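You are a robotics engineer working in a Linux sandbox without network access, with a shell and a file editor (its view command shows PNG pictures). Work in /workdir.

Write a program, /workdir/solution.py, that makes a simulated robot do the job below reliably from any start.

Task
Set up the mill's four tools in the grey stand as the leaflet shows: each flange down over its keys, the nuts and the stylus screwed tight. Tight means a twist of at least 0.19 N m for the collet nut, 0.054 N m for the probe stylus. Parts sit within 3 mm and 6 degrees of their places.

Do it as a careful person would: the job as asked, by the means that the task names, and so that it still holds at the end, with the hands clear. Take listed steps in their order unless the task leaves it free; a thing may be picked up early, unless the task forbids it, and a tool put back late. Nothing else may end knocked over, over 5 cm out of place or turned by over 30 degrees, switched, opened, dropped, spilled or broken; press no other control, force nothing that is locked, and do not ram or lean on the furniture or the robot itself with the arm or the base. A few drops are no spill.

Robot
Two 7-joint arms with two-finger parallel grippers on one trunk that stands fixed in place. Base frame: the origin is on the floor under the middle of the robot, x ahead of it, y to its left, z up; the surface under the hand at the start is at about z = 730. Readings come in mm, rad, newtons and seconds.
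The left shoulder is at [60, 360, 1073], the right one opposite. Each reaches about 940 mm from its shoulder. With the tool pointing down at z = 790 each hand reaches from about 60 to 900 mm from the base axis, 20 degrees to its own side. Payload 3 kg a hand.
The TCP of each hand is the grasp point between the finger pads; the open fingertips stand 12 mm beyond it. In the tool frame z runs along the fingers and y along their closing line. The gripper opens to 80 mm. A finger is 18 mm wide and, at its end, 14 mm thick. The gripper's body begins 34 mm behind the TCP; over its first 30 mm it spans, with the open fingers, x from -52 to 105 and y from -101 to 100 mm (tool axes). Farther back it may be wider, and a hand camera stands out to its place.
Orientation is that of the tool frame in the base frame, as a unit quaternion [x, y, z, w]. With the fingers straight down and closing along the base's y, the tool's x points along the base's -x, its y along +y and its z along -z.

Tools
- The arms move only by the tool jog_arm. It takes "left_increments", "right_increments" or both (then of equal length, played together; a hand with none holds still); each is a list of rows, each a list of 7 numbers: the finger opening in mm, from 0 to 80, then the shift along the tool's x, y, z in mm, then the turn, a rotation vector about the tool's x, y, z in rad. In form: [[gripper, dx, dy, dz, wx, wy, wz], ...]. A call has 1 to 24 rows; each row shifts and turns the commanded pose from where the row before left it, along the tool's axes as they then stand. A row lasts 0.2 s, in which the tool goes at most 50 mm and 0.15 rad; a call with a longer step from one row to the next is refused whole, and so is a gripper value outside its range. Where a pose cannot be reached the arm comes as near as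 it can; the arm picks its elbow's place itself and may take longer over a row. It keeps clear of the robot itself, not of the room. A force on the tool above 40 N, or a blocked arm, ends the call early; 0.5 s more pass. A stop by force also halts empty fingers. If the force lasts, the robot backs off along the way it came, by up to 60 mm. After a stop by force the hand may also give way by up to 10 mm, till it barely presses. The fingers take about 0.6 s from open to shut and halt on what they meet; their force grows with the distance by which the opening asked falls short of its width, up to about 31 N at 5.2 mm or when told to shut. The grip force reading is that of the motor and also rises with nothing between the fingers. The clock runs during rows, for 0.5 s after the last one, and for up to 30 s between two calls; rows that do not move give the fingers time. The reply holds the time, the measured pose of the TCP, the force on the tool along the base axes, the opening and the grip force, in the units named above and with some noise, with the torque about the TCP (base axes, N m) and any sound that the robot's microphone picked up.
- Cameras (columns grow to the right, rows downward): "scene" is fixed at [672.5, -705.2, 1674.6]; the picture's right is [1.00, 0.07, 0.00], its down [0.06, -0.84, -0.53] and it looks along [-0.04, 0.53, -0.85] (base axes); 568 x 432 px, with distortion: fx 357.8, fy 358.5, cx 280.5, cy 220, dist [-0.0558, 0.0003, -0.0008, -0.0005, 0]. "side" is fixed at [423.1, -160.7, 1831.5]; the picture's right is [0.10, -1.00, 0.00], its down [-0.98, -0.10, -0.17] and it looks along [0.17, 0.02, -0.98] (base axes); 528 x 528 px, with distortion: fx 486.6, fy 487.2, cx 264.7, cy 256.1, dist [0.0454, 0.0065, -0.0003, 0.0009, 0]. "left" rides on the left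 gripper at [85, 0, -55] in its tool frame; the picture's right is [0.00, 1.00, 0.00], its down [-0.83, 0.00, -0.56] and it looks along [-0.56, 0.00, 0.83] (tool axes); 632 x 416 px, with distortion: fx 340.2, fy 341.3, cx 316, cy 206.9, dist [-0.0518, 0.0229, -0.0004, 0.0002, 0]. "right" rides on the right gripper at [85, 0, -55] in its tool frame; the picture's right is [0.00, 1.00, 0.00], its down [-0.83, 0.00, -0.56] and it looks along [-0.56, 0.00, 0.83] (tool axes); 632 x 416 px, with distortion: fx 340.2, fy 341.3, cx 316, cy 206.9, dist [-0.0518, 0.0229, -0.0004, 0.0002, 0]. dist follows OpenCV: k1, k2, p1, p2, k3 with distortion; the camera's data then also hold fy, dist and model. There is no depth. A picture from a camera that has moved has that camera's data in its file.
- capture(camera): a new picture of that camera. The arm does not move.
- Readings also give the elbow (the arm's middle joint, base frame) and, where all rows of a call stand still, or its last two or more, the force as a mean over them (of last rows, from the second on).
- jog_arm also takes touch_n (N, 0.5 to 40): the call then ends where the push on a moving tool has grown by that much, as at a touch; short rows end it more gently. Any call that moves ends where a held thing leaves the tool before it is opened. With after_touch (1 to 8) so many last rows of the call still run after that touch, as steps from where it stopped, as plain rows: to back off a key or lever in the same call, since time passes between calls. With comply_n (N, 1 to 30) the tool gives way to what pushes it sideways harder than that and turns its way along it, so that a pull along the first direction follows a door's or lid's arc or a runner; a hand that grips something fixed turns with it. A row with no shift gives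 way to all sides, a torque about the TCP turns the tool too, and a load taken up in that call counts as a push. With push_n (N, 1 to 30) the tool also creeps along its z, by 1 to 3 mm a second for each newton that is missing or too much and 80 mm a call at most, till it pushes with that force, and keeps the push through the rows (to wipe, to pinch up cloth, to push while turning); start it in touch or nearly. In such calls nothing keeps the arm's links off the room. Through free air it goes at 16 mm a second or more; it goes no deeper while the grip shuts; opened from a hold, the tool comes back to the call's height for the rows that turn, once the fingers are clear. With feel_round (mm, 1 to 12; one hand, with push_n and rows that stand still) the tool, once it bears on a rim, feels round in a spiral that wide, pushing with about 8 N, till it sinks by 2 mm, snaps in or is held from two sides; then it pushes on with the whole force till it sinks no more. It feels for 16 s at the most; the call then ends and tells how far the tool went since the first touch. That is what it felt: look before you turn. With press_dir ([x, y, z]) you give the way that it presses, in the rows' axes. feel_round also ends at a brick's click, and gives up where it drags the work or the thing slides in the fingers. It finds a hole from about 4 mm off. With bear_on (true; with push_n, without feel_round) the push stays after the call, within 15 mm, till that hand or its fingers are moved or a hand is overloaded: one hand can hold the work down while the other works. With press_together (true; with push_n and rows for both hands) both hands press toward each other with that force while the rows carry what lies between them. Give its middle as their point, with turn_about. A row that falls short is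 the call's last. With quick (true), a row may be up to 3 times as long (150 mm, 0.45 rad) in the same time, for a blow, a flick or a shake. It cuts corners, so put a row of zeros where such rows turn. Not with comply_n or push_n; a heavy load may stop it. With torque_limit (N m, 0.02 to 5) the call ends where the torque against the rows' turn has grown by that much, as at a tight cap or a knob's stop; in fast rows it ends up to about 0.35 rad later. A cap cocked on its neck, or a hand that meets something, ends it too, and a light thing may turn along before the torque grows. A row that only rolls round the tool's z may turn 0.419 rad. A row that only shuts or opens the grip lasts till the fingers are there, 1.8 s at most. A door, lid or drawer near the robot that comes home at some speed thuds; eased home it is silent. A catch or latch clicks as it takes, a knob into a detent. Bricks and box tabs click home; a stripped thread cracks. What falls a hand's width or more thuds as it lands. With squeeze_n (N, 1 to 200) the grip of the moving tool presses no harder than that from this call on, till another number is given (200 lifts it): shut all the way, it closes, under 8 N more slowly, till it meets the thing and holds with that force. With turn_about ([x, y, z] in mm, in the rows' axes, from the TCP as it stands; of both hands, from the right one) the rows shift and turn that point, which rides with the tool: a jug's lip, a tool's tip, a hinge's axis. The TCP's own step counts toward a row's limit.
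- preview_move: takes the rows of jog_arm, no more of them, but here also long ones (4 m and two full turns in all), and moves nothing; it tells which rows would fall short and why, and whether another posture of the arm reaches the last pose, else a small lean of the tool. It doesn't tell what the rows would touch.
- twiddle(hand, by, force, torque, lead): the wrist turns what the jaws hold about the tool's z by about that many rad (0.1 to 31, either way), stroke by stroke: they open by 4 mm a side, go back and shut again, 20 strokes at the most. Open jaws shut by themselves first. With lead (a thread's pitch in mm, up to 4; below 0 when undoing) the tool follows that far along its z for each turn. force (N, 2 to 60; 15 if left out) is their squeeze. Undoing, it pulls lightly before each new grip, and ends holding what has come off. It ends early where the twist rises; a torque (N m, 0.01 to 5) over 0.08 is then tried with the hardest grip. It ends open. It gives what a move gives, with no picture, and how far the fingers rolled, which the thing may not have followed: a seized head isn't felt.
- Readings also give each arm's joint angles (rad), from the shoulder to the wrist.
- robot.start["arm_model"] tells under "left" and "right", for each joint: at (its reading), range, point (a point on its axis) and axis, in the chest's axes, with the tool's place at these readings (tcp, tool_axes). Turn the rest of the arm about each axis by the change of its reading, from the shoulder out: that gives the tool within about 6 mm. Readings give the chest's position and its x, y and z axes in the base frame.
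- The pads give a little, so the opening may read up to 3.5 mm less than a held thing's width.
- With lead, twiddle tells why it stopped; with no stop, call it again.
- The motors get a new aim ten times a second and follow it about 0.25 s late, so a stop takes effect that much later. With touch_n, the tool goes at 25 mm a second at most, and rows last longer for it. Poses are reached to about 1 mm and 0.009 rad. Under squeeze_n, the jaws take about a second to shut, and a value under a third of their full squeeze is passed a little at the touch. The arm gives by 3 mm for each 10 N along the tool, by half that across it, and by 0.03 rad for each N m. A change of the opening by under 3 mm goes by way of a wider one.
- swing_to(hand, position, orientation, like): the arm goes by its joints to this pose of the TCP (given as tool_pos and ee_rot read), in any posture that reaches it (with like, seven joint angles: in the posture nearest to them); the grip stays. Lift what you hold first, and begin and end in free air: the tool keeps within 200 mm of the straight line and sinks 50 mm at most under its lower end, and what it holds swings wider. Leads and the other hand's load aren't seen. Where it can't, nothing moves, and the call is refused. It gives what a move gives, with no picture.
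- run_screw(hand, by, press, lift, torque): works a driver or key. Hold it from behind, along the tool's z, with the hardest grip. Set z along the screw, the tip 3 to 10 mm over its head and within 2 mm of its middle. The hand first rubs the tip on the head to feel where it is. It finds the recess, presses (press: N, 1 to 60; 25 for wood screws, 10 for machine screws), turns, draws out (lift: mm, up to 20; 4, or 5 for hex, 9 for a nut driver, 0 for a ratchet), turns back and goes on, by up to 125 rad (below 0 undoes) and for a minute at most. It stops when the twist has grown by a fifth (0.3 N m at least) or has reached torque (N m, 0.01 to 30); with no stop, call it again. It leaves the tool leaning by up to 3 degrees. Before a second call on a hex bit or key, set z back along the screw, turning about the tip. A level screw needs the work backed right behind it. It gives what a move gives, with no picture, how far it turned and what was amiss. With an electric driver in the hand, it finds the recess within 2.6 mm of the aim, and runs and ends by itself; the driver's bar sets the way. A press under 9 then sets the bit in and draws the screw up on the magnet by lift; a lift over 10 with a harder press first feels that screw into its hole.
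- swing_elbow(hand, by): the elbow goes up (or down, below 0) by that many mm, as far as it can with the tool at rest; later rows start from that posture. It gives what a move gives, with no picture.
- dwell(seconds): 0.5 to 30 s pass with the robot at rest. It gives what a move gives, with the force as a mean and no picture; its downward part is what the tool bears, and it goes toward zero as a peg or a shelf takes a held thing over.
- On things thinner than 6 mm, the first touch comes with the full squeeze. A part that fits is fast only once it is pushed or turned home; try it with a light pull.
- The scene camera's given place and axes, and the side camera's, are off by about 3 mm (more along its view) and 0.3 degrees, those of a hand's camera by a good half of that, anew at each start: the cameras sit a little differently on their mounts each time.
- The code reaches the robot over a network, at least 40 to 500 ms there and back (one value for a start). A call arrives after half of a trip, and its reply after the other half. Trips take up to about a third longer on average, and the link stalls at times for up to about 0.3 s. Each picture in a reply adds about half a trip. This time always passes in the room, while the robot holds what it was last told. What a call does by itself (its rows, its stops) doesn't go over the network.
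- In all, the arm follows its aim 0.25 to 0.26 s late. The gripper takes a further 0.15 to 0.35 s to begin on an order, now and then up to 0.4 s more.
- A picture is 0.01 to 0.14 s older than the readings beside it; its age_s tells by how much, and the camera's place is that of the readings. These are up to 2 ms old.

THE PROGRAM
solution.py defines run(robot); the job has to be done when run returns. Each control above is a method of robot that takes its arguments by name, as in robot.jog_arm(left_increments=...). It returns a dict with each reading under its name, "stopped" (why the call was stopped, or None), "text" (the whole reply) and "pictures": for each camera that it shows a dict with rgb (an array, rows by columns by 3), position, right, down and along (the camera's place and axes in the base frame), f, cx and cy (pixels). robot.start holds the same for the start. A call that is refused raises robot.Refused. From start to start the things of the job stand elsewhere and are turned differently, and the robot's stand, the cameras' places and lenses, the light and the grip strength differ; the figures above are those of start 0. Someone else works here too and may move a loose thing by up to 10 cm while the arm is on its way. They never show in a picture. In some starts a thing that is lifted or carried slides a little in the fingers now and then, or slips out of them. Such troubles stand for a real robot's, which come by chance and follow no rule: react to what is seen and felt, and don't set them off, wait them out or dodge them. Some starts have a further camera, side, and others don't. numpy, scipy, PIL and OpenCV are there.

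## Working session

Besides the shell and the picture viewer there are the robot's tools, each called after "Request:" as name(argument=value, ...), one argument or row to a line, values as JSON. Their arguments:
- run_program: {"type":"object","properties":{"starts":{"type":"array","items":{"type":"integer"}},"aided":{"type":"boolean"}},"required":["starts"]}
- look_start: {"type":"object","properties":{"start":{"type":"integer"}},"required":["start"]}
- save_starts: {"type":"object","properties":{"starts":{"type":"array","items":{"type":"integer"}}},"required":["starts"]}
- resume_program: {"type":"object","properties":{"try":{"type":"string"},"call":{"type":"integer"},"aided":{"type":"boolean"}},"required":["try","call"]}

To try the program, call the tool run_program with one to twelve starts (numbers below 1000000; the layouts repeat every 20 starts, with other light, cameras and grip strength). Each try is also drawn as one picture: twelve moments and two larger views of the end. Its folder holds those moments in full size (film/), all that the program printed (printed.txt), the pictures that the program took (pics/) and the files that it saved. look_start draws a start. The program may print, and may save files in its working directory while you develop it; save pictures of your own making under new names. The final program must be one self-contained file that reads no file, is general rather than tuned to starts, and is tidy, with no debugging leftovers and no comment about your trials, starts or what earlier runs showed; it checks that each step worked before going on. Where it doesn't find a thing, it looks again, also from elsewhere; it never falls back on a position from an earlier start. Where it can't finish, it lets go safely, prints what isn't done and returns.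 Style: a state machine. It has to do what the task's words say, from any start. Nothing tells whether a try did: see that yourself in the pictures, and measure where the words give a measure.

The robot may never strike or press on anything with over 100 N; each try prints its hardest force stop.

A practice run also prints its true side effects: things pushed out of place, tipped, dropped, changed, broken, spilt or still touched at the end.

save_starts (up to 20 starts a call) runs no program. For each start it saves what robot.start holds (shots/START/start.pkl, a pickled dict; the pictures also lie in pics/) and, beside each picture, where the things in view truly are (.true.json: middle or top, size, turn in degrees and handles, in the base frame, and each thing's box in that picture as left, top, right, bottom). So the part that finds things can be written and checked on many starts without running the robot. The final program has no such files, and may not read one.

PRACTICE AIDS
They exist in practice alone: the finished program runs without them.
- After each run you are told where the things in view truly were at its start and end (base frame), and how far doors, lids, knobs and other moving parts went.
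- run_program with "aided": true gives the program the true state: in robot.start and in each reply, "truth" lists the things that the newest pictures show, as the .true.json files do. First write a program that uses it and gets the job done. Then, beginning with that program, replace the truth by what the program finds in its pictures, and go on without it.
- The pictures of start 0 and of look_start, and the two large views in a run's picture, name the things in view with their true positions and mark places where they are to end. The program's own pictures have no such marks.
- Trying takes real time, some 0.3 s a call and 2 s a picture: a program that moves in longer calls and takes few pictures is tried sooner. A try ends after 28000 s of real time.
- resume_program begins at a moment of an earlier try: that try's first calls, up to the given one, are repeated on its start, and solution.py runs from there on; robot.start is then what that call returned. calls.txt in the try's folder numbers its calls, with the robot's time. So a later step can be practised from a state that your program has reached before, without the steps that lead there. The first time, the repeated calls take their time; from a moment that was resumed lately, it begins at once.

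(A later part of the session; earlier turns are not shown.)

```bash
cd /workdir && cat src/e_*.py
```

```text
# ---------------------------------------------------------------- the job's parts

class Kind(NamedTuple):
    """What there is to know about a sort of part. Heights on the part count from its foot."""
    name: str
    solid: Solid
    sink: float          # how deep it stands in the rack or tray
    grip: float          # height of the TCP for a grip from above
    width: float         # width at that grip
    body: tuple          # span of heights that a leaning hand may grip
    mouth: float         # heights of its foot above the stand's top: where it enters its place,
    caught: float        # under which it stays there when let go,
    touch: float         # where it comes to rest,
    seat: float          # and where it ends
    hidden: float        # how much of it is then out of sight
    twist: float = 0.0   # N m that it has to be tightened with


def collet_kind(paint, bore):
    return Kind(f"{paint} collet", collet_shape(paint, bore), 8, 35, 25, (21, 31), 58, 52, 36, 36, 22.5)


def cutter_kind(name, paint, width, length, point):
    solid = cutter_shape(paint, width / 2, length, point)
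    return Kind(name, solid, 20, length - 10, width, (30, length - point), 71, 65, 36, 36, 35)


CHUCK_KIND = Kind("chuck", CHUCK, 89, 141, 31.5, (126, 146), 0, -6, -89, -89, 89)
PROBE_KIND = Kind("probe", PROBE, 89, 141, 43.5, (126, 151), 0, -6, -89, -89, 89)
HOLDERS = (CHUCK_KIND, PROBE_KIND)
COLLETS = (collet_kind("red", 8), collet_kind("green", 6), collet_kind("blue", 4))
CUTTERS = (cutter_kind("end mill", "gold", 16, 74, 0.5), cutter_kind("chamfer mill", "black", 12, 70, 5.5),
           cutter_kind("drill", "steel", 8, 80, 2.6))
NUT_KIND = Kind("nut", NUT, 0, 25, 42, (1, 21), 57.4, 60, 54, 48, 0, twist=0.19)
STYLUS_KIND = Kind("stylus", STYLUS, 7, 22, 14, (7, 21.5), 77, 75, 72, 70, 7, twist=0.054)

# The leaflet's steps, as (kind of part, pocket).
LEAFLET = ([(CHUCK_KIND, pocket) for pocket in range(3)] + [(PROBE_KIND, 3)]
           + [(kind, pocket) for row in (COLLETS, CUTTERS, [NUT_KIND] * 3) for pocket, kind in enumerate(row)]
           + [(STYLUS_KIND, 3)])


class Part:
    """One part and where it was last seen. `foot` is None while its place is not known."""

    def __init__(self, kind):
        self.kind, self.solid = kind, kind.solid
        self.foot, self.axis, self.floor = None, UP, -1
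        self.slot = None
        self.pocket, self.placed, self.tight = None, False, False

    def seen_as(self, sighting):
        self.foot, self.axis, self.floor, self.slot = sighting.foot, sighting.axis, sighting.floor, None

    def at(self, height):
        return self.foot + height * self.axis

    @property
    def frame(self):
        return Frame(self.foot, frame_along(self.axis, heading(0)))

    @property
    def middle(self):
        """The middle of what can be seen of it."""
        return self.at((self.solid.length + max(self.floor, 0)) / 2)

    def skin(self, spacing):
        return to_base(self.frame, self.solid.skin(spacing))

    def outline(self, eye):
        return to_base(self.frame, self.solid.outline(to_local(self.frame, eye), self.floor, 1.0).points)


# ---------------------------------------------------------------- room to move

@functools.lru_cache(maxsize=None)
def hand_skin(opening):
    """Points on the outside of the hand and wrist, in the tool's frame."""
    def slab(xs, ys, z, filled=False):
        points = grid(steps(*xs, 2.5), steps(*ys, 2.5), [z])
        return points if filled else points[np.isin(points[:, 0], xs) | np.isin(points[:, 1], ys)]

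    slabs = []
    for z in steps(12, -34, 2.5):
        thickness = 14 + 13 * ramp(z, 2, -22)
        slabs += [slab((-9, 9), (side * opening / 2, side * (opening / 2 + thickness)), z, z == 12) for side in (-1, 1)]
    for z in steps(-34, -100, 2.5):
        half = 18.5 + 13 * ramp(z, -34, -85)
        slabs.append(slab((-half, half), (-102, 102), z, z == -34))
    for xs, front, back in (((-52, -25), -43, -80), ((70, 107), -45, -95), ((25, 70), -58, -95)):
        slabs += [slab(xs, (-18, 18), z, z == front) for z in steps(front, back, 2.5)]
    slabs += [circle_edges(z * UP, 48 + 17 * ramp(z, -130, -170), 5).points for z in steps(-100, -320, 5)]
    return np.concatenate(slabs)


@functools.lru_cache(maxsize=None)
def hand_underside(opening, pitch, roll):
    """The hand's lowest point over each small square, at yaw 0."""
    points = hand_skin(opening) @ Pose(0, 0, pitch, roll).axes
    points = points[points[:, 2].argsort()]
    return points[np.unique(np.rint(points[:, :2] / 2.5) @ [1000, 1], return_index=True)[1]]


class Relief:
    """The height of whatever stands on each square millimetre of the bench."""
    CORNER = np.array(AREA)[:, 0]

    def __init__(self, heights):
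        self.heights = heights

    @classmethod
    def cells(cls, points):
        cells = np.clip(np.rint(points[..., :2] - cls.CORNER), 0, np.ptp(AREA, axis=1) - 1).astype(int)
        return cells[..., 0], cells[..., 1]

    def at(self, points):
        return self.heights[self.cells(points)]

    def widened(self, margin):
        reach = np.arange(-int(margin), int(margin) + 1)
        return Relief(cv2.dilate(self.heights, (np.hypot(*np.meshgrid(reach, reach)) <= margin).astype(np.uint8)))

    def add(self, part):
        points = part.skin(0.7)
        np.maximum.at(self.heights, self.cells(points), points[:, 2])
        return self

    def lowest(self, pose, opening, load=None):
        """How low the TCP may go over the pose's spot. `load` is the tool-frame skin of what is held."""
        points = hand_underside(round(opening), round(pose.pitch), round(pose.roll))
        if load is not None:
            points = np.concatenate([points, load @ pose._replace(yaw=0).axes])
        points = points @ np.array([heading(pose.yaw), heading(pose.yaw + 90), UP])
        return float((self.at(pose.place + points) - points[:, 2]).max())

    def room(self, pose, opening, load=None):
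        return pose.place[2] - self.lowest(pose, opening, load)

    def above(self, pose, opening, margin, load=None):
        """The pose, raised if need be to keep that margin over everything, even what is between the fingers."""
        return pose.raised(max(0.0, margin - min(self.room(pose, gap, load) for gap in (0, opening))))

    def obstruction(self, point, radius, eye):
        """How many mm of the way from a thing of that radius to the eye are blocked."""
        way = point + unit(eye - point) * np.arange(2 * radius + 5, np.linalg.norm(eye - point), 4)[:, None]
        return 4 * int((self.at(way) > way[:, 2] + 1).sum())


class Undercut(Relief):
    """A relief in which the hand may also reach under the stand's plate, where it meets the relief `below`."""

    def __init__(self, above, below, stand):
        super().__init__(above.heights)
        self.below, self.stand = below, stand

    def widened(self, margin):
        return Undercut(super().widened(margin), self.below.widened(margin), self.stand)

    def lowest(self, pose, opening, load=None):
        points = to_base(pose, hand_skin(round(opening)))
        rise = (np.where(self.stand.shelters(points), self.below.at(points), self.at(points)) - points[:, 2]).max()
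        return pose.place[2] + rise if rise < 0 else self.lowest(pose.raised(rise + 1), opening)


class World:
    """The bench with its fixtures and parts."""

    def __init__(self):
        self.bench = 730.0
        self.stand, self.rack, self.tray = Stand(), Rack(), Fixture("white", 94, 92, 24)
        self.parts = [Part(kind) for kind, _ in LEAFLET]
        self.holes = []      # rims of the holes that the parts stood in

    @property
    def fixtures(self):
        return [fixture for fixture in (self.tray, self.rack, self.stand) if fixture.frame is not None]

    def rest_on(self, bench):
        self.bench = bench
        for fixture in self.fixtures:
            fixture.frame.place[2] = bench + fixture.height

    def home(self, kind):
        return self.rack if kind in HOLDERS else self.tray

    def surface(self, points):
        """The points dropped onto the fixture or the bench under them."""
        heights = np.full(points.shape[:-1], self.bench)
        for fixture in self.fixtures:
            heights = np.where(fixture.covers(points), fixture.frame.place[2], heights)
        return np.concatenate([points[..., :2], heights[..., None]], -1)

    def built_up(self, points):
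        """From 0 to 1: how far the points lie on the leaflet's side or at the ends of the bench."""
        along, behind = np.moveaxis(to_local(self.stand.frame, points)[..., :2], -1, 0)
        return np.maximum(ramp(behind, 120, 310) * (abs(along) < 330), abs(along) > 650)

    def relief(self, without=None):
        """The bench as the hand meets it."""
        xs, ys = (np.arange(*span) for span in AREA)
        built_up = self.built_up(grid(xs, ys, [0.0])).reshape(len(xs), len(ys))
        relief = Relief((self.bench + 270 * built_up).astype(np.float32))
        for fixture in self.fixtures:
            feet = [(fixture.corners((14, 14 * (fixture is self.rack))), self.bench + 7)] * (fixture is not self.tray)
            for corners, height in feet + [(fixture.corners(), fixture.frame.place[2])]:
                cv2.fillConvexPoly(relief.heights, np.stack(Relief.cells(corners)[::-1], 1).astype(np.int32), height)
        for part in self.parts:
            if part is not without and part.foot is not None:
                relief.add(part)
        return relief

    def relief_round(self, part):
        """The bench as the hand meets it when it reaches for this part."""
        relief = self.relief()
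        if not self.stand.shelters(part.skin(3)).any():
            return relief
        return Undercut(relief, Relief(np.full_like(relief.heights, self.bench)).add(part), self.stand)

    def taken(self, sighting, part):
        """Whether the sighting lies where another part is known to be."""
        middle = sighting.foot + sighting.axis * (part.solid.length + max(sighting.floor, 0)) / 2
        for other in self.parts:
            if other is not part and other.foot is not None and (other.pocket is None or other.pocket != part.pocket):
                along = np.clip((middle - other.foot) @ other.axis, 0, other.solid.length)
                if np.linalg.norm(middle - other.at(along)) < other.solid.radius * 0.8 + 2:
                    return True
        return False

    def lane(self, point, length):
        """The nearest point of the free strip in front of the stand. The longer the part, the farther this keeps
        from the bench's edge; it also keeps off the tray's rim."""
        frame = self.stand.frame
        spot = to_base(frame, np.array([to_local(frame, point)[0], length / 3 - 172, -self.stand.height]))
        inward = spot + 45 * frame.axes[1]
        return inward if self.tray.covers(inward) else spot

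    def centre(self, pocket):
        """The point of the stand's top that lies on the axis of what has been built in this pocket."""
        nominal = self.stand.pocket(pocket)
        feet = [part.foot for part in self.parts if part.placed and part.pocket == pocket]
        return np.r_[np.mean([nominal] + feet + feet[-1:], 0)[:2], nominal[2]]

    def excess(self, part, sighting):
        """How far over its seat the part is seen to stand; infinite unless it is upright and centred there."""
        offset = sighting.foot - self.centre(part.pocket)
        return offset[2] - part.kind.seat if np.linalg.norm(offset[:2]) < 2.5 and tilt(sighting.axis) < 4 else np.inf

    def seated(self, part, sighting):
        return -4 < self.excess(part, sighting) < 2.5

    def heed_unknown(self, view, part):
        """Makes the view ignore the edges of the other parts, and heed less those of the holes."""
        for rim in self.holes:
            view.discount(rim, 0.55)
        for other in self.parts:
            if other is not part and other.foot is not None:
                view.ignore(other.outline(view.eye))

    def heed_news(self, view, earlier, part):
        """Makes the view heed only such edges as are not in the earlier picture, and less those on other parts."""
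        view.heeded = new_edges(view, earlier, self.bench + 30)
        self.heed_unknown(view, part)
        for other in self.parts:
            if other is not part and other.foot is not None:
                skin = other.skin(2)
                view.discount(skin[(skin - other.foot) @ other.axis > other.floor], 0.75)

    def resting_spots(self, points):
        """Where a thing over these points may rest: on a fixture, on the bench, or on the bench under the stand."""
        under = points[self.stand.covers(points)] * [1, 1, 0] + self.bench * UP
        return np.concatenate([self.surface(points), under])

    def leads(self, part, views):
        """Sightings of the part, best first, wherever the views heed something within the arm's reach."""
        spots = self.resting_spots(grid(*(np.arange(*span, 3.0) for span in AREA), [0.0]))
        spots = spots[in_reach(spots) & (self.built_up(spots) < 0.5)]
        marked, shown = np.zeros((2, len(spots)))
        for view in views:
            pixels = view.project(spots + part.solid.radius * UP)
            blobs = cv2.morphologyEx(view.heeded, cv2.MORPH_CLOSE, np.ones((9, 9), np.uint8))
            marked += view.read(cv2.morphologyEx(blobs, cv2.MORPH_OPEN, np.ones((3, 3), np.uint8)), pixels)
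            shown += view.read(view.clear, pixels)
        spots = spots[(marked > 0) & (marked >= 0.3 * shown)]
        tiles, found = np.rint(spots / 48) @ [1, 100, 10000], []
        for tile in np.unique(tiles):
            here = spots[tiles == tile]
            middle = here.mean(0)
            near = sorted((view for view in views if view.read(view.clear, view.project(middle))),
                          key=lambda view: np.linalg.norm(view.eye - middle))[:3]
            if len(here) > 2 and near:
                found += hunt(part.solid, here, near, 2, 1500 + 15 * len(here))
        return sorted(found, key=lambda sighting: -sighting.score)

    def close_look(self, part, views):
        """The best sighting of the part about where it is thought to be, in any attitude; None if there is none."""
        kind, solid = part.kind, part.solid
        mounted = np.linalg.norm((part.foot - self.centre(part.pocket))[:2]) < 12
        shifts = grid(steps(-10, 10, 2), steps(-10, 10, 2), np.arange(-8, 13, 2) if mounted else [0])
        found = sightings(solid, part.at(solid.length / 2) + shifts, part.axis, part.floor, views, LOOSE, 3)
        best = self.likeliest(part, found, views, mounted)
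        if best.score < SURE or tilt(part.axis) > 5:
            for view in views:
                self.heed_unknown(view, part)
            spots = part.at(max(part.floor, 0)) + grid(steps(-8, 8, 1), steps(-8, 8, 1), [0])
            if not mounted:
                spots = self.resting_spots(part.middle + grid(steps(-20, 20, 1), steps(-20, 20, 1), [0]))
                spots = spots[np.abs(spots[:, 2] - part.middle[2]) < solid.length / 2 + 30]
            other = self.likeliest(part, hunt(solid, spots, views, 4, 8000), views, mounted)
            best = other if other.score * (0.85 if part.floor > 0 else 1.0) > best.score else best
        if best.score < LIKELY:
            return None
        if kind in CUTTERS and best.floor < 0 and not fluted_end_up(solid, best, views):
            return best._replace(foot=best.foot + best.axis * solid.length, axis=-best.axis)
        return best

    def likeliest(self, part, found, views, mounted):
        """The best of these sightings. Each is also tried at rest, which is likelier; most so in its seat or its hole."""
        def weighed(option):
            in_hole = not mounted and part.floor > 0 and np.linalg.norm(option.foot - part.foot) < 2.5
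            return option._replace(score=option.score * (1.25 if in_hole or self.seated(part, option) else 1.0))

        solid, options = part.solid, [Sighting(0.0, part.foot, part.axis, part.floor)]
        if mounted:
            seat = self.centre(part.pocket) + part.kind.seat * UP
            options.append(polish(solid, seat, UP, part.kind.hidden - 1, views, UPRIGHT))
        for sighting in found:
            middle, floor = sighting.foot + sighting.axis * solid.length / 2, sighting.floor
            trust = 0.6 + 0.3 * ramp(abs(sighting.axis[2]), 0.5, 0.8) if mounted else 0.8
            options.append(sighting._replace(score=sighting.score * trust))
            if mounted:
                options.append(polish(solid, middle - UP * solid.length / 2, UP, floor, views, UPRIGHT))
                continue
            level = heading(bearing(sighting.axis))
            shifts = grid([0], steps(-5, 5, 1), steps(-8, 8, 1)) @ frame_along(level, UP)
            for rise in solid.rests[np.abs(np.degrees(np.arccos(solid.rests)) - tilt(sighting.axis)) < 35]:
                axis = math.sqrt(1 - rise ** 2) * level + rise * UP
                height = rest_height(solid, axis[None])[0] - part.kind.sink * (floor > 0)
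                centre = min(self.resting_spots(middle[None]) + height * UP, key=lambda spot: abs(spot[2] - middle[2]))
                options += sightings(solid, centre + shifts, axis, floor, views, LYING if abs(rise) < 1 else STANDING, 1)
        return max(map(weighed, options), key=lambda option: option.score * (not self.taken(option, part)))
```

```bash
cd /workdir && cat src/f_*.py src/g_*.py
```

```text
# ---------------------------------------------------------------- the arm

class Trouble(Exception):
    """A step did not go as planned."""


class Dropped(Trouble):
    """The held part has left the fingers."""


def between(start, end, stride, turn=8.0):
    """Poses from just after `start` to `end`, at most `stride` mm and `turn` degrees apart."""
    shift, turns = end.place - start.place, np.subtract(end[1:], start[1:])
    angle = math.hypot(turns[0], turns[1], turns[2]) + 0.4 * min(abs(turns[0]), abs(turns[1])) * bool(start.roll or end.roll)
    count = max(1, math.ceil(max(np.linalg.norm(shift) / stride, angle / turn)))
    return [Pose(start.place + share * shift, *(start[1:] + share * turns)) for share in np.arange(1, count + 1) / count]


def rows_through(frame, poses, grip):
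    rows = []
    for pose in poses:
        turn = Rotation.from_matrix(frame.axes @ pose.axes.T).as_rotvec()
        rows.append([round(float(value), 6) for value in (grip, *to_local(frame, pose.place), *turn)])
        frame = pose
    return rows


def yaw_range(place):
    """The yaws that the right wrist can take over this place."""
    middle = bearing(place - SHOULDER) + 42
    return middle - 146, middle + 146


def turnable(yaws, place):
    low, high = yaw_range(place)
    return yaws[(low <= yaws) & (yaws <= high)]


class Arm:
    """One arm. `aim` is its commanded pose, which rows count from; `frame` is the measured one."""
    ROOMY = [0.1, -0.3, 0.1, 2.45, 0.03, 1.0, 0.2]      # joint angles
    STOPS = {"left the tool": "lost", "as much as was asked": "touch", "passed its limit": "knock", "torque grew": "twist"}

    def __init__(self, robot, side):
        self.robot, self.side, self.reply = robot, side, robot.start
        self.grip, self.holding = 80.0, False
        self.aim, self.yaw = self.frame, 0.0

    def reading(self, name):
        return np.array(self.reply[f"{self.side}_{name}"], float)

    @property
    def frame(self):
        return Frame(self.reading("tool_pos"), Rotation.from_quat(self.reading("ee_rot")).as_matrix().T)

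    @property
    def opening(self):
        return float(self.reading("opening"))

    @property
    def cramped(self):
        return "out of reach" in self.reply["text"]

    @property
    def pose(self):
        axes = self.aim.axes
        pitch, roll = np.degrees([math.atan2(-axes[0, 2], -axes[2, 2]), math.asin(axes[1, 2])]).round(6)
        return Pose(self.aim.place, self.yaw + wrap(bearing(axes[1]) - 90 - self.yaw), pitch, roll)

    def jog(self, rows, **options):
        """Plays rows. Returns None, or why they ended early: lost, touch, knock, twist or blocked."""
        self.reply = self.robot.jog_arm(**{f"{self.side}_increments": rows}, **options)
        if self.reply["stopped"] is None and not self.cramped:
            return None
        return next((name for words, name in self.STOPS.items() if words in self.reply["text"]), "blocked")

    def play(self, poses, about=None, **options):
        """Goes through the poses, a row each. `about` is a tool-frame point that the rows only turn around."""
        for first in range(0, len(poses), 24):
            batch, start = poses[first:first + 24], self.aim
            rows = rows_through(start, batch, self.grip)
            if about is not None:
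                rows = [[row[0], 0.0, 0.0, 0.0, *row[4:]] for row in rows]
                options["turn_about"] = [float(value) for value in about]
            stop = self.jog(rows, **options)
            self.aim, self.yaw = batch[-1], batch[-1].yaw
            if "push_n" in options:
                self.aim = self.aim._replace(place=self.frame.place)
            if stop:
                now = self.frame
                self.aim, self.yaw = now, max(batch, key=lambda pose: (pose.axes * now.axes).sum()).yaw
                if stop == "touch":
                    way = [start] + batch
                    k = min(range(len(batch)), key=lambda k: np.linalg.norm(way[k].place + way[k + 1].place - 2 * now.place))
                    line = unit(way[k + 1].place - way[k].place)
                    self.aim = batch[k].shifted(line * ((now.place - batch[k].place) @ line))
            self.check_hold(stop)
            if stop:
                return stop
        return None

    def check_hold(self, stop):
        if self.holding and stop == "lost":
            self.jog([[0.0] * 7])
        if self.holding and self.opening < 2.5:
            self.holding = False
            raise Dropped("it slipped out of the fingers")

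    def move(self, poses, **options):
        """As play, for a way that should be free."""
        stop = self.play(poses, **options)
        if stop:
            raise Trouble(f"the arm was stopped ({stop})")

    def feel(self, poses, force, stride=5.0):
        """Goes slowly by way of the poses. True if it touches something."""
        way = [self.pose]
        for pose in poses:
            way += between(way[-1], pose, stride)
        stop = self.play(way[1:], touch_n=force)
        if stop not in (None, "touch", "knock"):
            raise Trouble(f"the arm was stopped ({stop})")
        return stop is not None

    def settle(self, pose):
        """Takes out the offset of the measured pose and goes to the given one; right only after a gentle, free move."""
        offset = self.frame.place - self.aim.place
        turn = Rotation.from_matrix(self.frame.axes.T @ self.aim.axes).as_rotvec()
        self.aim = Frame(self.aim.place + offset * (0.5 + 0.5 * ramp(np.abs(offset), 0.7, 1.5)),
                         self.aim.axes @ turned(turn * (0.3 + 0.7 * ramp(np.abs(turn), 0.005, 0.01))).T)
        self.move(between(self.pose, pose, 25))

    def approach(self, pose, force):
        """As feel, but ends exactly at the pose if the way is free."""
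        if self.feel([pose], force):
            return True
        self.settle(pose)
        return False

    def swing_home(self):
        """Goes by the joints to a pose high over the bench, in a roomy posture."""
        self.reply = self.robot.swing_to(hand=self.side, position=[500, -300, 1100], orientation=[0, 1, 0, 0],
                                         like=self.ROOMY)
        self.aim, self.yaw = self.frame, 0.0
        self.check_hold(None)

    def open(self, opening):
        self.grip, self.holding = float(min(opening, 80)), False
        self.jog([[self.grip] + [0.0] * 6])

    def shut(self, width):
        """Closes gently on a thing of that width, and then with the full force."""
        self.grip = 0.0
        if self.jog([[opening] + [0.0] * 6 for opening in (width + 3.0, width - 3.0, 0.0)]):
            self.jog([[0.0] * 7])
        self.holding = self.opening > 2.5

    def twist(self):
        """The torque about the vertical, averaged over a short rest."""
        readings = [self.reading("ft_torque")[2]]
        for _ in range(2):
            self.reply = self.robot.dwell(seconds=0.5)
            readings.append(self.reading("ft_torque")[2])
        return float(np.mean(readings))

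    def can_reach(self, *poses):
        way = [self.pose]
        for pose in poses:
            way += between(way[-1], pose, 400, 60)
        try:
            reply = self.robot.preview_move(**{f"{self.side}_increments": rows_through(self.aim, way[1:], self.grip)})
        except self.robot.Refused:
            return False
        return "fall short" not in reply["text"]

    def look(self, camera):
        return View(self.robot.capture(camera=self.side)["pictures"][self.side], camera, self.frame, self.opening)


# ---------------------------------------------------------------- plans

def taut(way):
    """The corners, after the first pose, of a string drawn tight over these evenly spaced poses."""
    heights = np.array([pose.place[2] for pose in way])
    excess = heights - np.linspace(heights[0], heights[-1], len(way))
    peak = excess.argmax()
    return taut(way[:peak + 1]) + taut(way[peak:]) if excess[peak] > 2 else way[-1:]


def route(start, goals, relief, opening, load=None):
    """The corners of the shortest way over the goals that keeps 15 mm above the relief, and on to the last goal."""
    corners = [start]
    for goal in goals:
        way = [relief.above(pose, opening, 15, load) for pose in corners[-1:] + between(corners[-1], goal, 8, 5)]
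        corners += way[:1] + taut(way)
    return corners[1:] + goals[-1:]


def viewpoint(point, yaw, distance, pitch=0.0):
    """The pose from which the camera has the point in the middle of its picture."""
    pose = Pose(point, yaw, pitch)
    return pose.shifted(-(CAMERA_PLACE + distance * CAMERA_AXIS) @ pose.axes)


def viewpoints(point, radius, relief, yaw, distance):
    """Two poses, the first near the given yaw, that show a thing from different sides."""
    roomy, options = relief.widened(12), []
    for turn in steps(*yaw_range(point), 15):
        for extra in range(0, 300, 15):
            pose = viewpoint(point, turn, distance + extra)
            if roomy.room(pose, 80) > 15:
                break
        blocked = relief.obstruction(point, radius, to_base(pose, CAMERA_PLACE))
        options.append((2 * extra + 1000 * bool(blocked) + 10 * blocked + 5000 * (not in_reach(pose.place, 25)), pose))
    first = min(options, key=lambda option: option[0] + abs(option[1].yaw - yaw))[1]
    others = [option for option in options if 70 < abs(option[1].yaw - first.yaw) < 150]
    return first, min(others, key=lambda option: option[0] + abs(option[1].yaw - first.yaw) + abs(option[1].yaw) / 4)[1]


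class Hold(namedtuple("Hold", "foot axis slot")):
    """Where a held part is in the tool's frame; `slot` is the bearing of its slots less the hand's yaw."""

    @classmethod
    def of(cls, hand, foot, axis, slot=None):
        """The fingers centre the part and turn it square to their closing line, unless it lies along that."""
        foot, axis = to_local(hand, foot), hand.axes @ axis
        if abs(axis[1]) > 0.99:
            return cls(foot, axis, slot)
        height, square = -foot @ axis, unit(axis * [1, 0, 1])
        return cls((foot + height * axis) * [1, 0, 1] - height * square, square, slot)

    @property
    def pitch(self):
        """The pitch of the hand that stands the part upright."""
        pitch = math.degrees(math.atan2(-self.axis[0], -self.axis[2]))
        return pitch if abs(pitch) > 1.5 else 0.0

    def pose(self, foot, yaw, pitch=None):
        pose = Pose(foot, yaw, self.pitch if pitch is None else pitch)
        return pose.shifted(-self.foot @ pose.axes)

    def swung(self, degrees):
        """The hold after the part has swung round the line between the pads."""
        pivot, turn = self.foot + self.axis * ((PAD - self.foot) @ self.axis), turned([0, math.radians(degrees), 0])
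        return self._replace(foot=pivot + turn @ (self.foot - pivot), axis=turn @ self.axis)

    def skin(self, solid):
        return to_base(Frame(self.foot, frame_along(self.axis, (0, 1, 0))), solid.skin(3))


Grip = namedtuple("Grip", "merit pose opening width hold")


def attitude(pose):
    return round(pose.yaw / 25), round(pose.pitch / 10), round(pose.roll / 10)


def visit(pose):
    """The way down to the pose and up again."""
    return pose.raised(60), pose, pose.raised(60)


def accessible(grip, relief, stand):
    """Whether the open hand can slide in under the stand's plate to this grip, if it has to."""
    outside = grip.pose.shifted(stand.way_out(grip.pose, hand_skin(round(grip.opening))))
    return all(relief.room(pose, grip.opening) > 0 for pose in between(grip.pose, outside, 4))


def pad_chord(hold, span, slack=0.0):
    """How much of that span of the part's axis lies between the pads, or within `slack` mm of them."""
    points = hold.foot + np.arange(*span, 0.5)[:, None] * hold.axis
    return 0.5 * np.sum((np.abs(points - PAD)[:, ::2] < 9 + slack).all(1))


def end_grips(part, relief, margin):
    """Grips from beyond the part's top, along its axis. They keep the fingers over a holder's slots or between them."""
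    opening, axis = min(80, part.kind.width + 2 * margin + 3), part.axis
    yaws = bearing(axis) + 10 * np.arange(-45, 45) if part.slot is None else part.slot + 15 + 30 * np.arange(-18, 18)
    for yaw in turnable(yaws, part.foot):
        ahead, aside = -axis @ heading(yaw), -axis @ heading(yaw + 90)
        pitch, roll = np.degrees([math.atan2(ahead, math.hypot(aside, axis[2])), math.atan2(aside, axis[2])])
        pose = Pose(part.at(part.kind.grip), yaw, pitch, roll)
        if -50 <= pitch <= 30 and abs(roll) < 30 and relief.room(pose, opening) > 0.5:
            hold = Hold.of(pose, part.foot, axis, None if part.slot is None else part.slot - yaw)
            yield Grip(-0.5 * abs(roll) - 0.005 * abs(yaw - 20), pose, opening, part.kind.width, hold)


def side_grips(part, relief, margin):
    """Grips across the part's body. A holder that is lifted like this swings down."""
    kind, heavy = part.kind, part.kind in HOLDERS
    yaws = turnable(bearing(part.axis) + 8 * np.arange(-60, 60), part.foot)
    for yaw, roll in grid(yaws, (0, -15, 15, -25, 25) if heavy else [0]):
        askew = abs(part.axis @ Pose(0, yaw, 0, roll).axes[1])
        opening = 80 if roll else min(80, kind.width + 2 * margin + 3)
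        places = grid(np.arange(-55.0, 31.0, 5), steps(kind.body[0] + 3, kind.body[1] + 6 * (not heavy), 4))
        for pitch, height in places if askew < 0.15 else ():
            pose = Pose(part.at(height), yaw, pitch, roll)
            pose = pose.shifted(-5 * pose.axes[2])
            raised = max(0.0, 0.7 - relief.room(pose, opening))
            pose = pose.raised(raised)
            hold = Hold.of(pose, part.foot, part.axis)
            chord = pad_chord(hold, kind.body)
            if chord >= 5 and (raised < 3 or not heavy):
                if heavy:
                    hold = Hold.of(pose._replace(roll=0.0), part.at(height) - height * UP, UP)
                merit = (min(chord, 12) - 30 * askew - 0.005 * abs(yaw - 20) - 0.03 * abs(pitch) - 0.1 * abs(roll)
                         - 0.08 * abs(hold.pitch) - (0.4 if heavy else 0.05) * abs(height - np.mean(kind.body)))
                yield Grip(merit, pose, opening, kind.width, hold)


def flange_grips(part, relief, margin):
    """Grips on the rim of a lying holder's flange, closing along its axis: good only for laying it somewhere else."""
    opening, lying = FLANGE_WIDTH + 2 * margin + 8, part.kind in HOLDERS and 60 < tilt(part.axis) < 120
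    for yaw in turnable(bearing(part.axis) + 90 + 180 * np.arange(-3, 3), part.foot) if lying else ():
        roll = math.degrees(math.asin(part.axis[2] * np.sign(part.axis @ heading(yaw + 90))))
        for pitch in (-45.0, -30.0, -15.0, 0.0, 15.0, 30.0):
            pose = Pose(part.at(FLANGE_MIDDLE), yaw, pitch, roll)
            pose = pose.shifted(-36.5 * pose.axes[2])
            if relief.room(pose, opening) > 0.3:
                merit = -0.1 * abs(abs(pitch) - 30) - 0.005 * abs(yaw - 20)      # it tends to rest with a slot on top
                yield Grip(merit, pose, opening, FLANGE_WIDTH, Hold.of(pose, part.foot, part.axis))


def rough_grips(part, relief, margin):
    """Grips anywhere on a lying part, which may turn it as they close: good only for laying it somewhere else."""
    solid = part.solid
    for yaw in turnable(bearing(part.axis) + 10 * np.arange(-45, 45), part.foot) if 45 < tilt(part.axis) < 135 else ():
        askew = abs(part.axis @ heading(yaw + 90))
        for pitch, height in grid((-55, -40, -20, 0, 15, 30), steps(2, solid.length - 2, solid.length / 12)):
            pose = Pose(part.at(height), yaw, pitch)
            pose = pose.shifted(-5 * pose.axes[2])
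            pose = pose.raised(max(0.0, 0.7 - relief.room(pose, 80)))
            hold = Hold.of(pose, part.foot, part.axis)
            if pad_chord(hold, (0, solid.length), 2) >= 5:
                merit = min(pad_chord(hold, (0, solid.length)), 12) - 8 * askew - 0.03 * abs(pitch) - 12 * abs(height / solid.length - 0.5)
                yield Grip(merit, pose, 80, None, hold)


class Landing(namedtuple("Landing", "yaw last_yaw short")):
    """The hand's yaw as it arrives and after turning the part, and by how much it stays too high."""

    @property
    def turns(self):
        return self.yaw != self.last_yaw


def shortfalls(relief, hold, foot, yaws, opening):
    """For each yaw: by how much the hand is kept from bringing the upright part's foot to this point."""
    return np.array([max(0.0, 1.8 - relief.room(hold.pose(foot, yaw), opening)) for yaw in yaws])


def sweep(relief, hold, foot, opening, allowed):
    """The widest turn that the hand can make round the upright part, at most `allowed` mm too high."""
    yaws = steps(*yaw_range(foot), 4)
    short = shortfalls(relief, hold, foot, yaws, opening)
    runs, count = ndimage.label(short <= allowed)
    best = max((runs == run for run in range(1, count + 1)), default=None,
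               key=lambda run: np.ptp(yaws[run]) - 0.2 * abs(yaws[run].mean()))
    if best is None or np.ptp(yaws[best]) < 45:
        return None
    return Landing(yaws[best].max(), yaws[best].min(), short[best].max())


def landings(relief, kind, hold, centre, key_bearing, opening):
    """Up to three ways in which the hand can bring a part, held like this, to its place; the handiest first."""
    foot, found = centre + kind.touch * UP, []
    if not (abs(hold.pitch) < 47 if kind.twist else -66 < hold.pitch < 92):
        return []
    if kind.twist:
        turn = sweep(relief, hold, foot, opening, 0.0)
        return [turn._replace(yaw=min(turn.yaw, turn.last_yaw + 120))] if turn else []
    yaws = steps(*yaw_range(centre), 10) if hold.slot is None else key_bearing - hold.slot + 180 * np.arange(-4, 5)
    yaws = turnable(yaws, centre)
    handy = bearing(centre - SHOULDER) + 180 * (hold.pitch < 0) if abs(hold.pitch) > 20 else 0.0
    short = shortfalls(relief, hold, foot, yaws, opening)
    for k in np.argsort(short + 0.02 * np.abs(yaws - handy)):
        if short[k] < min(12, kind.caught - kind.touch - 1) and all(abs(yaws[k] - other.yaw) > 35 for other in found):
            found.append(Landing(yaws[k], yaws[k], short[k]))
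    return found[:3]


def screwing_holds(kind):
    """The grips for turning a part that stands on its thread, the handiest first."""
    for pitch in (0.0, -35.0, -40.0, 40.0):
        pose = Pose(UP * (kind.body[1] - 4 if pitch else kind.grip), 0.0, pitch)
        yield Hold.of(pose.shifted(-8 * pose.axes[2]) if pitch else pose, np.zeros(3), UP)


def laying(relief, world, part, grip):
    """A pose that lays the gripped part on a free spot where it can be gripped well; None if there is none."""
    hold, opening, options = grip.hold, grip.opening, []
    pitch = grip.pose.pitch if hold.axis[1] else min((wrap(hold.pitch + side) for side in (-90, 90)), key=abs)
    load, middle = hold.skin(part.solid), hold.foot + hold.axis * part.solid.length / 2
    for pocket in (2, 3, 1) if -62 < pitch < 38 else ():
        spot = world.lane(world.stand.pocket(pocket), min(part.solid.length, 80))
        for yaw in steps(*yaw_range(spot), 15):
            pose = Pose(spot, yaw, float(np.clip(pitch, -55, 35)))
            pose = pose.shifted(-middle @ pose.axes)
            pose = pose.raised(-relief.room(pose, opening, load))
            fall = to_base(pose, load)[:, 2].min() - world.bench
            backward = hold.axis @ pose.axes @ world.stand.frame.axes[1]
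            if fall < 10:
                options.append((fall - 4 * abs(backward) + 2 * backward, fall, pose))
    for _, fall, pose in sorted(options, key=lambda option: option[0]):
        laid = Part(part.kind)
        laid.foot, laid.axis = to_base(pose, hold.foot) - fall * UP, hold.axis @ pose.axes
        if any(-66 < later.hold.pitch < 82 and not later.pose.roll for later in side_grips(laid, relief, 4)):
            return pose
    return None
```

```bash
cd /workdir && sed -n 1,280p src/h_job.py
```

```text
# ---------------------------------------------------------------- the state machine

FRESH_STARTS = 4
ATTEMPTS = 30      # at one step of the leaflet
PROBES = np.concatenate([radius * heading(np.arange(count) * 360.0 / count)
                         for radius, count in ((0.0, 1), (1.2, 6), (2.4, 10), (3.6, 14))])


class Job:
    """Each state does one thing, checks it, and returns the next state."""

    def __init__(self, robot):
        self.robot, self.arm, self.camera, self.world = robot, Arm(robot, "right"), Camera(), World()
        self.steps, self.undone = list(LEAFLET), []
        self.references, self.leads, self.tried, self.misses = [], [], [], []
        self.part = self.grip = self.hold = self.landing = self.resting_pose = None
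        self.attempts = 0

    def run(self):
        state, last_resorts = self.park, {self.start_over: self.finish, self.give_up: self.finish, self.finish: None}
        while state:
            try:
                state = state()
            except (Trouble, self.robot.Refused) as trouble:
                print(f"Trouble in {state.__name__}{f' ({self.part.kind.name})' if self.part else ''}: {trouble}")
                state = last_resorts.get(state, self.recover if self.part else self.start_over)

    # ---- moving and looking

    @property
    def load(self):
        return self.hold.skin(self.part.solid) if self.arm.holding else None

    def surroundings(self, margin):
        """The relief of everything that is not in the hand."""
        return self.world.relief(without=self.part if self.arm.holding else None).widened(margin)

    def travel(self, *goals):
        """Goes to the last pose by way of the others, as low as is safe; with a part, at a walking pace."""
        arm, poses = self.arm, [self.arm.pose]
        opening, stride = (arm.opening, 22) if arm.holding else (arm.grip, 45)
        for corner in route(arm.pose, list(goals), self.surroundings(12), opening, self.load):
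            if np.linalg.norm(corner.place - poses[-1].place) > 0.01 or corner[1:] != poses[-1][1:]:
                poses += between(poses[-1], corner, stride)
        arm.move(poses[1:])

    def lower(self, pose, slack):
        """Brings the open hand down to the pose, gently, and at most `slack` mm short of it."""
        arm = self.arm
        outside = pose.shifted(self.world.stand.way_out(pose, hand_skin(round(arm.grip))))
        above = self.surroundings(12).above(outside, arm.grip, 3)
        self.travel(above.raised(15))
        met = arm.approach(above, 6) or arm.feel([outside, pose], 6, stride=4)
        if met and np.linalg.norm(arm.pose.place - pose.place) > slack:
            raise Trouble("the fingers met something")

    def emerge(self):
        """Draws the hand and what it holds out from under the stand's plate. True if it was there."""
        arm, points = self.arm, hand_skin(round(self.arm.opening))
        shift = self.world.stand.way_out(arm.pose, np.r_[points, self.load] if arm.holding else points)
        if shift.any():
            arm.feel([arm.pose.shifted(shift).raised(3)], 22)
        return shift.any()

    def unwind(self):
        """Rises high over the bench, backing off first if need be, and takes up a roomy posture."""
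        arm = self.arm
        for back in (0, 80):
            pose = arm.pose.shifted(-back * arm.pose.axes[2])
            high = pose.raised(max(0.0, self.world.bench + 330 - pose.place[2]))
            if not arm.play(between(arm.pose, pose, 30) + between(pose, high, 30)):
                break
        arm.swing_home()

    def take(self, width):
        """Closes the fingers on something of that width; with None, of any width."""
        arm = self.arm
        arm.shut(width or self.part.kind.width)
        if not arm.holding or width and not -4 < arm.opening - width < 1.5:
            arm.holding = False
            raise Trouble("the fingers did not close on it")

    def let_go(self, opening):
        """Opens the fingers and rises until they have room to open fully. What clings to them is twisted off."""
        arm = self.arm
        arm.open(opening)
        self.hold = None
        self.emerge()
        released, clear = arm.pose, self.surroundings(12).above(arm.pose.raised(10), 80, 10)
        if not in_reach(clear.place, 15):
            clear = clear.shifted(40 * unit(SHOULDER - clear.place))
        arm.play(between(arm.pose, clear, 25))
        for turn in (15, -15):
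            if arm.reading("force")[2] < -5:
                arm.feel([released], 8)
                arm.feel([arm.pose._replace(yaw=released.yaw + turn)], 15)
                arm.play(between(arm.pose, clear, 25))
        arm.grip = 80.0

    def look_from(self, pose):
        self.travel(pose)
        return self.arm.look(self.camera)

    def inspect(self, point, radius, distance=155):
        """Two close pictures of a thing, from different sides."""
        poses = viewpoints(point, radius, self.world.relief(), self.arm.pose.yaw, distance)
        return [self.look_from(pose) for pose in poses]

    # ---- getting to know the bench

    def park(self):
        """Takes the left hand out of the way."""
        left = Arm(self.robot, "left")
        left.move(between(left.pose, Pose(np.array([450.0, 480.0, 1100.0]), 0.0, 0.0), 45))
        return self.survey

    def survey(self):
        """Looks over the bench for the stand, the rack and the tray; if need be, from further places."""
        world = self.world
        for spots in (((600, -480), (600, -180), (590, 90)), ((480, 150), (480, -200), (480, -650), (720, -350))):
            for x, y in spots:
                pose = Pose(np.array([x, y, 1100.0]), 0.0, -20.0)
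                self.arm.move(between(self.arm.pose, pose, 45))
                self.references.append((pose, self.arm.look(self.camera)))
            views = [view for _, view in self.references]
            self.camera.balance(views)
            self.camera.align(views)
            if all([find_fixture(fixture, views, world.bench) for fixture in (world.stand, world.rack, world.tray)]):
                world.stand.face(views)
                return self.calibrate
        raise Trouble("the stand, the rack or the tray was not found")

    def calibrate(self):
        """Feels the height of the stand, then fits the stand and the camera's mount to pictures from all sides."""
        arm, world, stand = self.arm, self.world, self.world.stand
        spot = Pose(to_base(stand.frame, np.array([0, -28, 12])), bearing(stand.frame.axes[1]), 0.0)
        arm.grip = 0.0
        arm.move(between(arm.pose, spot.raised(200), 45) + between(spot.raised(200), spot.raised(25), 45))
        if arm.play(between(arm.pose, spot.raised(-20), 1.3), touch_n=4) != "touch":
            raise Trouble("the stand's top was not felt")
        world.rest_on(arm.frame.place[2] - 12.4 - stand.height)
        arm.grip = 80.0
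        views = [view for _, view in self.references]
        views += [self.look_from(viewpoint(stand.frame.place, yaw, 195)) for yaw in steps(*yaw_range(spot.place), 100)]
        self.camera.align(views)
        fit = fit_edges(stand.outline, stand.frame, views, (5, 5, 0, 0, 0, 0.05), (3, 3, 3, 0.01, 0.01, 0.01),
                        (8, 6, 4, 3, 2, 2, 1.5, 1.5))
        if fit.support < 0.6:
            raise Trouble("the stand does not look as it should")
        stand.frame, self.camera.mount = fit.frame, fit.mount
        for fixture in (world.rack, world.tray):
            find_fixture(fixture, views, world.bench)
        return self.take_stock

    def take_stock(self):
        """Notes the parts that stand in the rack and the tray."""
        world = self.world
        for yaw in (60.0, -15.0):
            pose = viewpoint(world.tray.frame.place + 20 * UP, yaw, 240, -10.0)
            self.references.append((pose, self.look_from(pose)))
        for kind in sorted({part.kind for part in world.parts}, key=lambda kind: (-kind.solid.radius, kind.name)):
            found = self.at_home(kind, [view for _, view in self.references])
            for part in (part for part in world.parts if part.kind is kind):
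                for sighting in found:
                    if part.foot is None and sighting.score > FAINT and not world.taken(sighting, part):
                        part.seen_as(sighting)
        if not self.attempts and any(part.foot is None for part in world.parts):
            raise Trouble("a part is missing from the rack or the tray")
        world.holes = [circle_edges(part.at(part.kind.sink), part.solid.radius + 2, 3).points
                       for part in world.parts if part.kind.sink and part.foot is not None]
        return self.choose

    def at_home(self, kind, views):
        """Sightings of such a part standing in its rack or tray, in pictures taken from the reference poses."""
        fixture = self.world.home(kind)
        spans = [steps(-half, half, 2.5) for half in fixture.half - 8]
        centres = to_base(fixture.frame, grid(*spans, [kind.solid.length / 2 - kind.sink]))
        return sightings(kind.solid, centres, UP, kind.sink - 1, views[:-2] if kind in HOLDERS else views[-2:], STANDING, 8)

    # ---- finding the next part

    def choose(self):
        if not self.steps:
            return self.finish
        kind, pocket = self.steps.pop(0)
        goal = self.world.stand.pocket(pocket)
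        self.part = min((part for part in self.world.parts if part.kind is kind and part.pocket is None),
                        key=lambda part: np.inf if part.foot is None else np.linalg.norm(part.foot - goal))
        self.part.pocket, self.attempts, self.leads, self.tried, self.misses = pocket, 0, [], [], []
        return self.search if self.part.foot is None else self.locate

    def locate(self):
        """Takes a close look where the part is thought to be."""
        part = self.part
        views = self.inspect(part.middle, part.solid.radius)
        sighting = self.world.close_look(part, views)
        if sighting is None:
            self.misses.append(part.foot)
            self.attempts += 0.5
            return self.follow_lead if self.leads else self.search
        part.seen_as(sighting)
        if part.kind in HOLDERS and tilt(part.axis) < 6:
            part.slot = slot_bearing(part.foot, views)
        self.leads = []
        return self.judge

    def search(self):
        """Takes the survey's pictures again, and hunts for the part wherever they have changed."""
        part, world = self.part, self.world
        self.attempts += 3
        if self.attempts > ATTEMPTS:
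            return self.give_up
        part.foot = None
        views = [self.look_from(pose) for pose, _ in self.references]
        found = [sighting for sighting in self.at_home(part.kind, views) if sighting.score > FAINT]
        for view, (_, earlier) in zip(views, self.references):
            world.heed_news(view, earlier, part)
        found += world.leads(part, views) + [self.in_place()]
        self.leads = []
        for sighting in sorted(found, key=self.promise, reverse=True):
            if not world.taken(sighting, part) and all(np.linalg.norm(sighting.foot - lead.foot) > 25 for lead in self.leads):
                self.leads.append(sighting)
        del self.leads[5:]
        return self.follow_lead

    def promise(self, lead):
        """The lead's score, less for each time that the hand has been there in vain."""
        misses = sum(np.linalg.norm(foot - lead.foot) < 20 for foot in self.misses)
        return lead.score * 0.8 ** (misses + len(self.tried_at(lead.foot, 20)))

    def follow_lead(self):
        self.part.seen_as(self.leads.pop(0))
        return self.locate

    def in_place(self):
        """The part as it would stand if it had just been put in its place."""
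        kind = self.part.kind
        return Sighting(LIKELY, self.world.centre(self.part.pocket) + kind.touch * UP, UP, kind.hidden - 1)

    def tried_at(self, foot, radius):
        """The hand's poses in this step's earlier grips on a part that was seen about here."""
        return [pose for earlier, pose in self.tried if np.linalg.norm(earlier - foot) < radius]

    def judge(self):
        """Decides from the part's pose what is left to do with it."""
        part, kind = self.part, self.part.kind
        if self.world.seated(part, part) and (part.tight or not kind.twist):
            part.placed = True
            return self.choose
        self.attempts += 1
        if self.attempts > ATTEMPTS:
            return self.give_up
        on_thread = kind.twist and self.world.excess(part, part) < kind.touch - kind.seat + 2
        return self.screw if on_thread else self.grasp

    # ---- bringing it to its place

    def landings(self, relief, kind, hold, opening):
        stand = self.world.stand.frame
        return landings(relief, kind, hold, self.world.centre(self.part.pocket), bearing(stand.axes[0]), opening)

    def reachable(self, plans, hold, *way):
        """The first of these landings that the arm can reach by way of those poses, with some room to spare."""
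        kind, centre = self.part.kind, self.world.centre(self.part.pocket)
        feet = centre + np.outer([kind.mouth + 70, kind.touch - 15, kind.mouth + 70], UP)
        return next((plan for plan in plans if self.arm.can_reach(*way, *(hold.pose(foot, plan.yaw) for foot in feet))), None)

    def grips(self, style):
        """The grips of that style: the roomy ones first, those tried here later, and those tried twice not at all."""
        relief, tried = self.world.relief_round(self.part), [attitude(pose) for pose in self.tried_at(self.part.foot, 4)]
        for margin in (7, 4, 1.5):
            wide = relief.widened(margin)
            grips = [(tried.count(attitude(grip.pose)), grip) for grip in style(self.part, wide, margin)]
            for tries, grip in sorted(grips, key=lambda pair: 4 * pair[0] - pair[1].merit):
                if tries < 2 and accessible(grip, wide, self.world.stand):
                    yield grip

    def direct_grip(self, style, kind):
```

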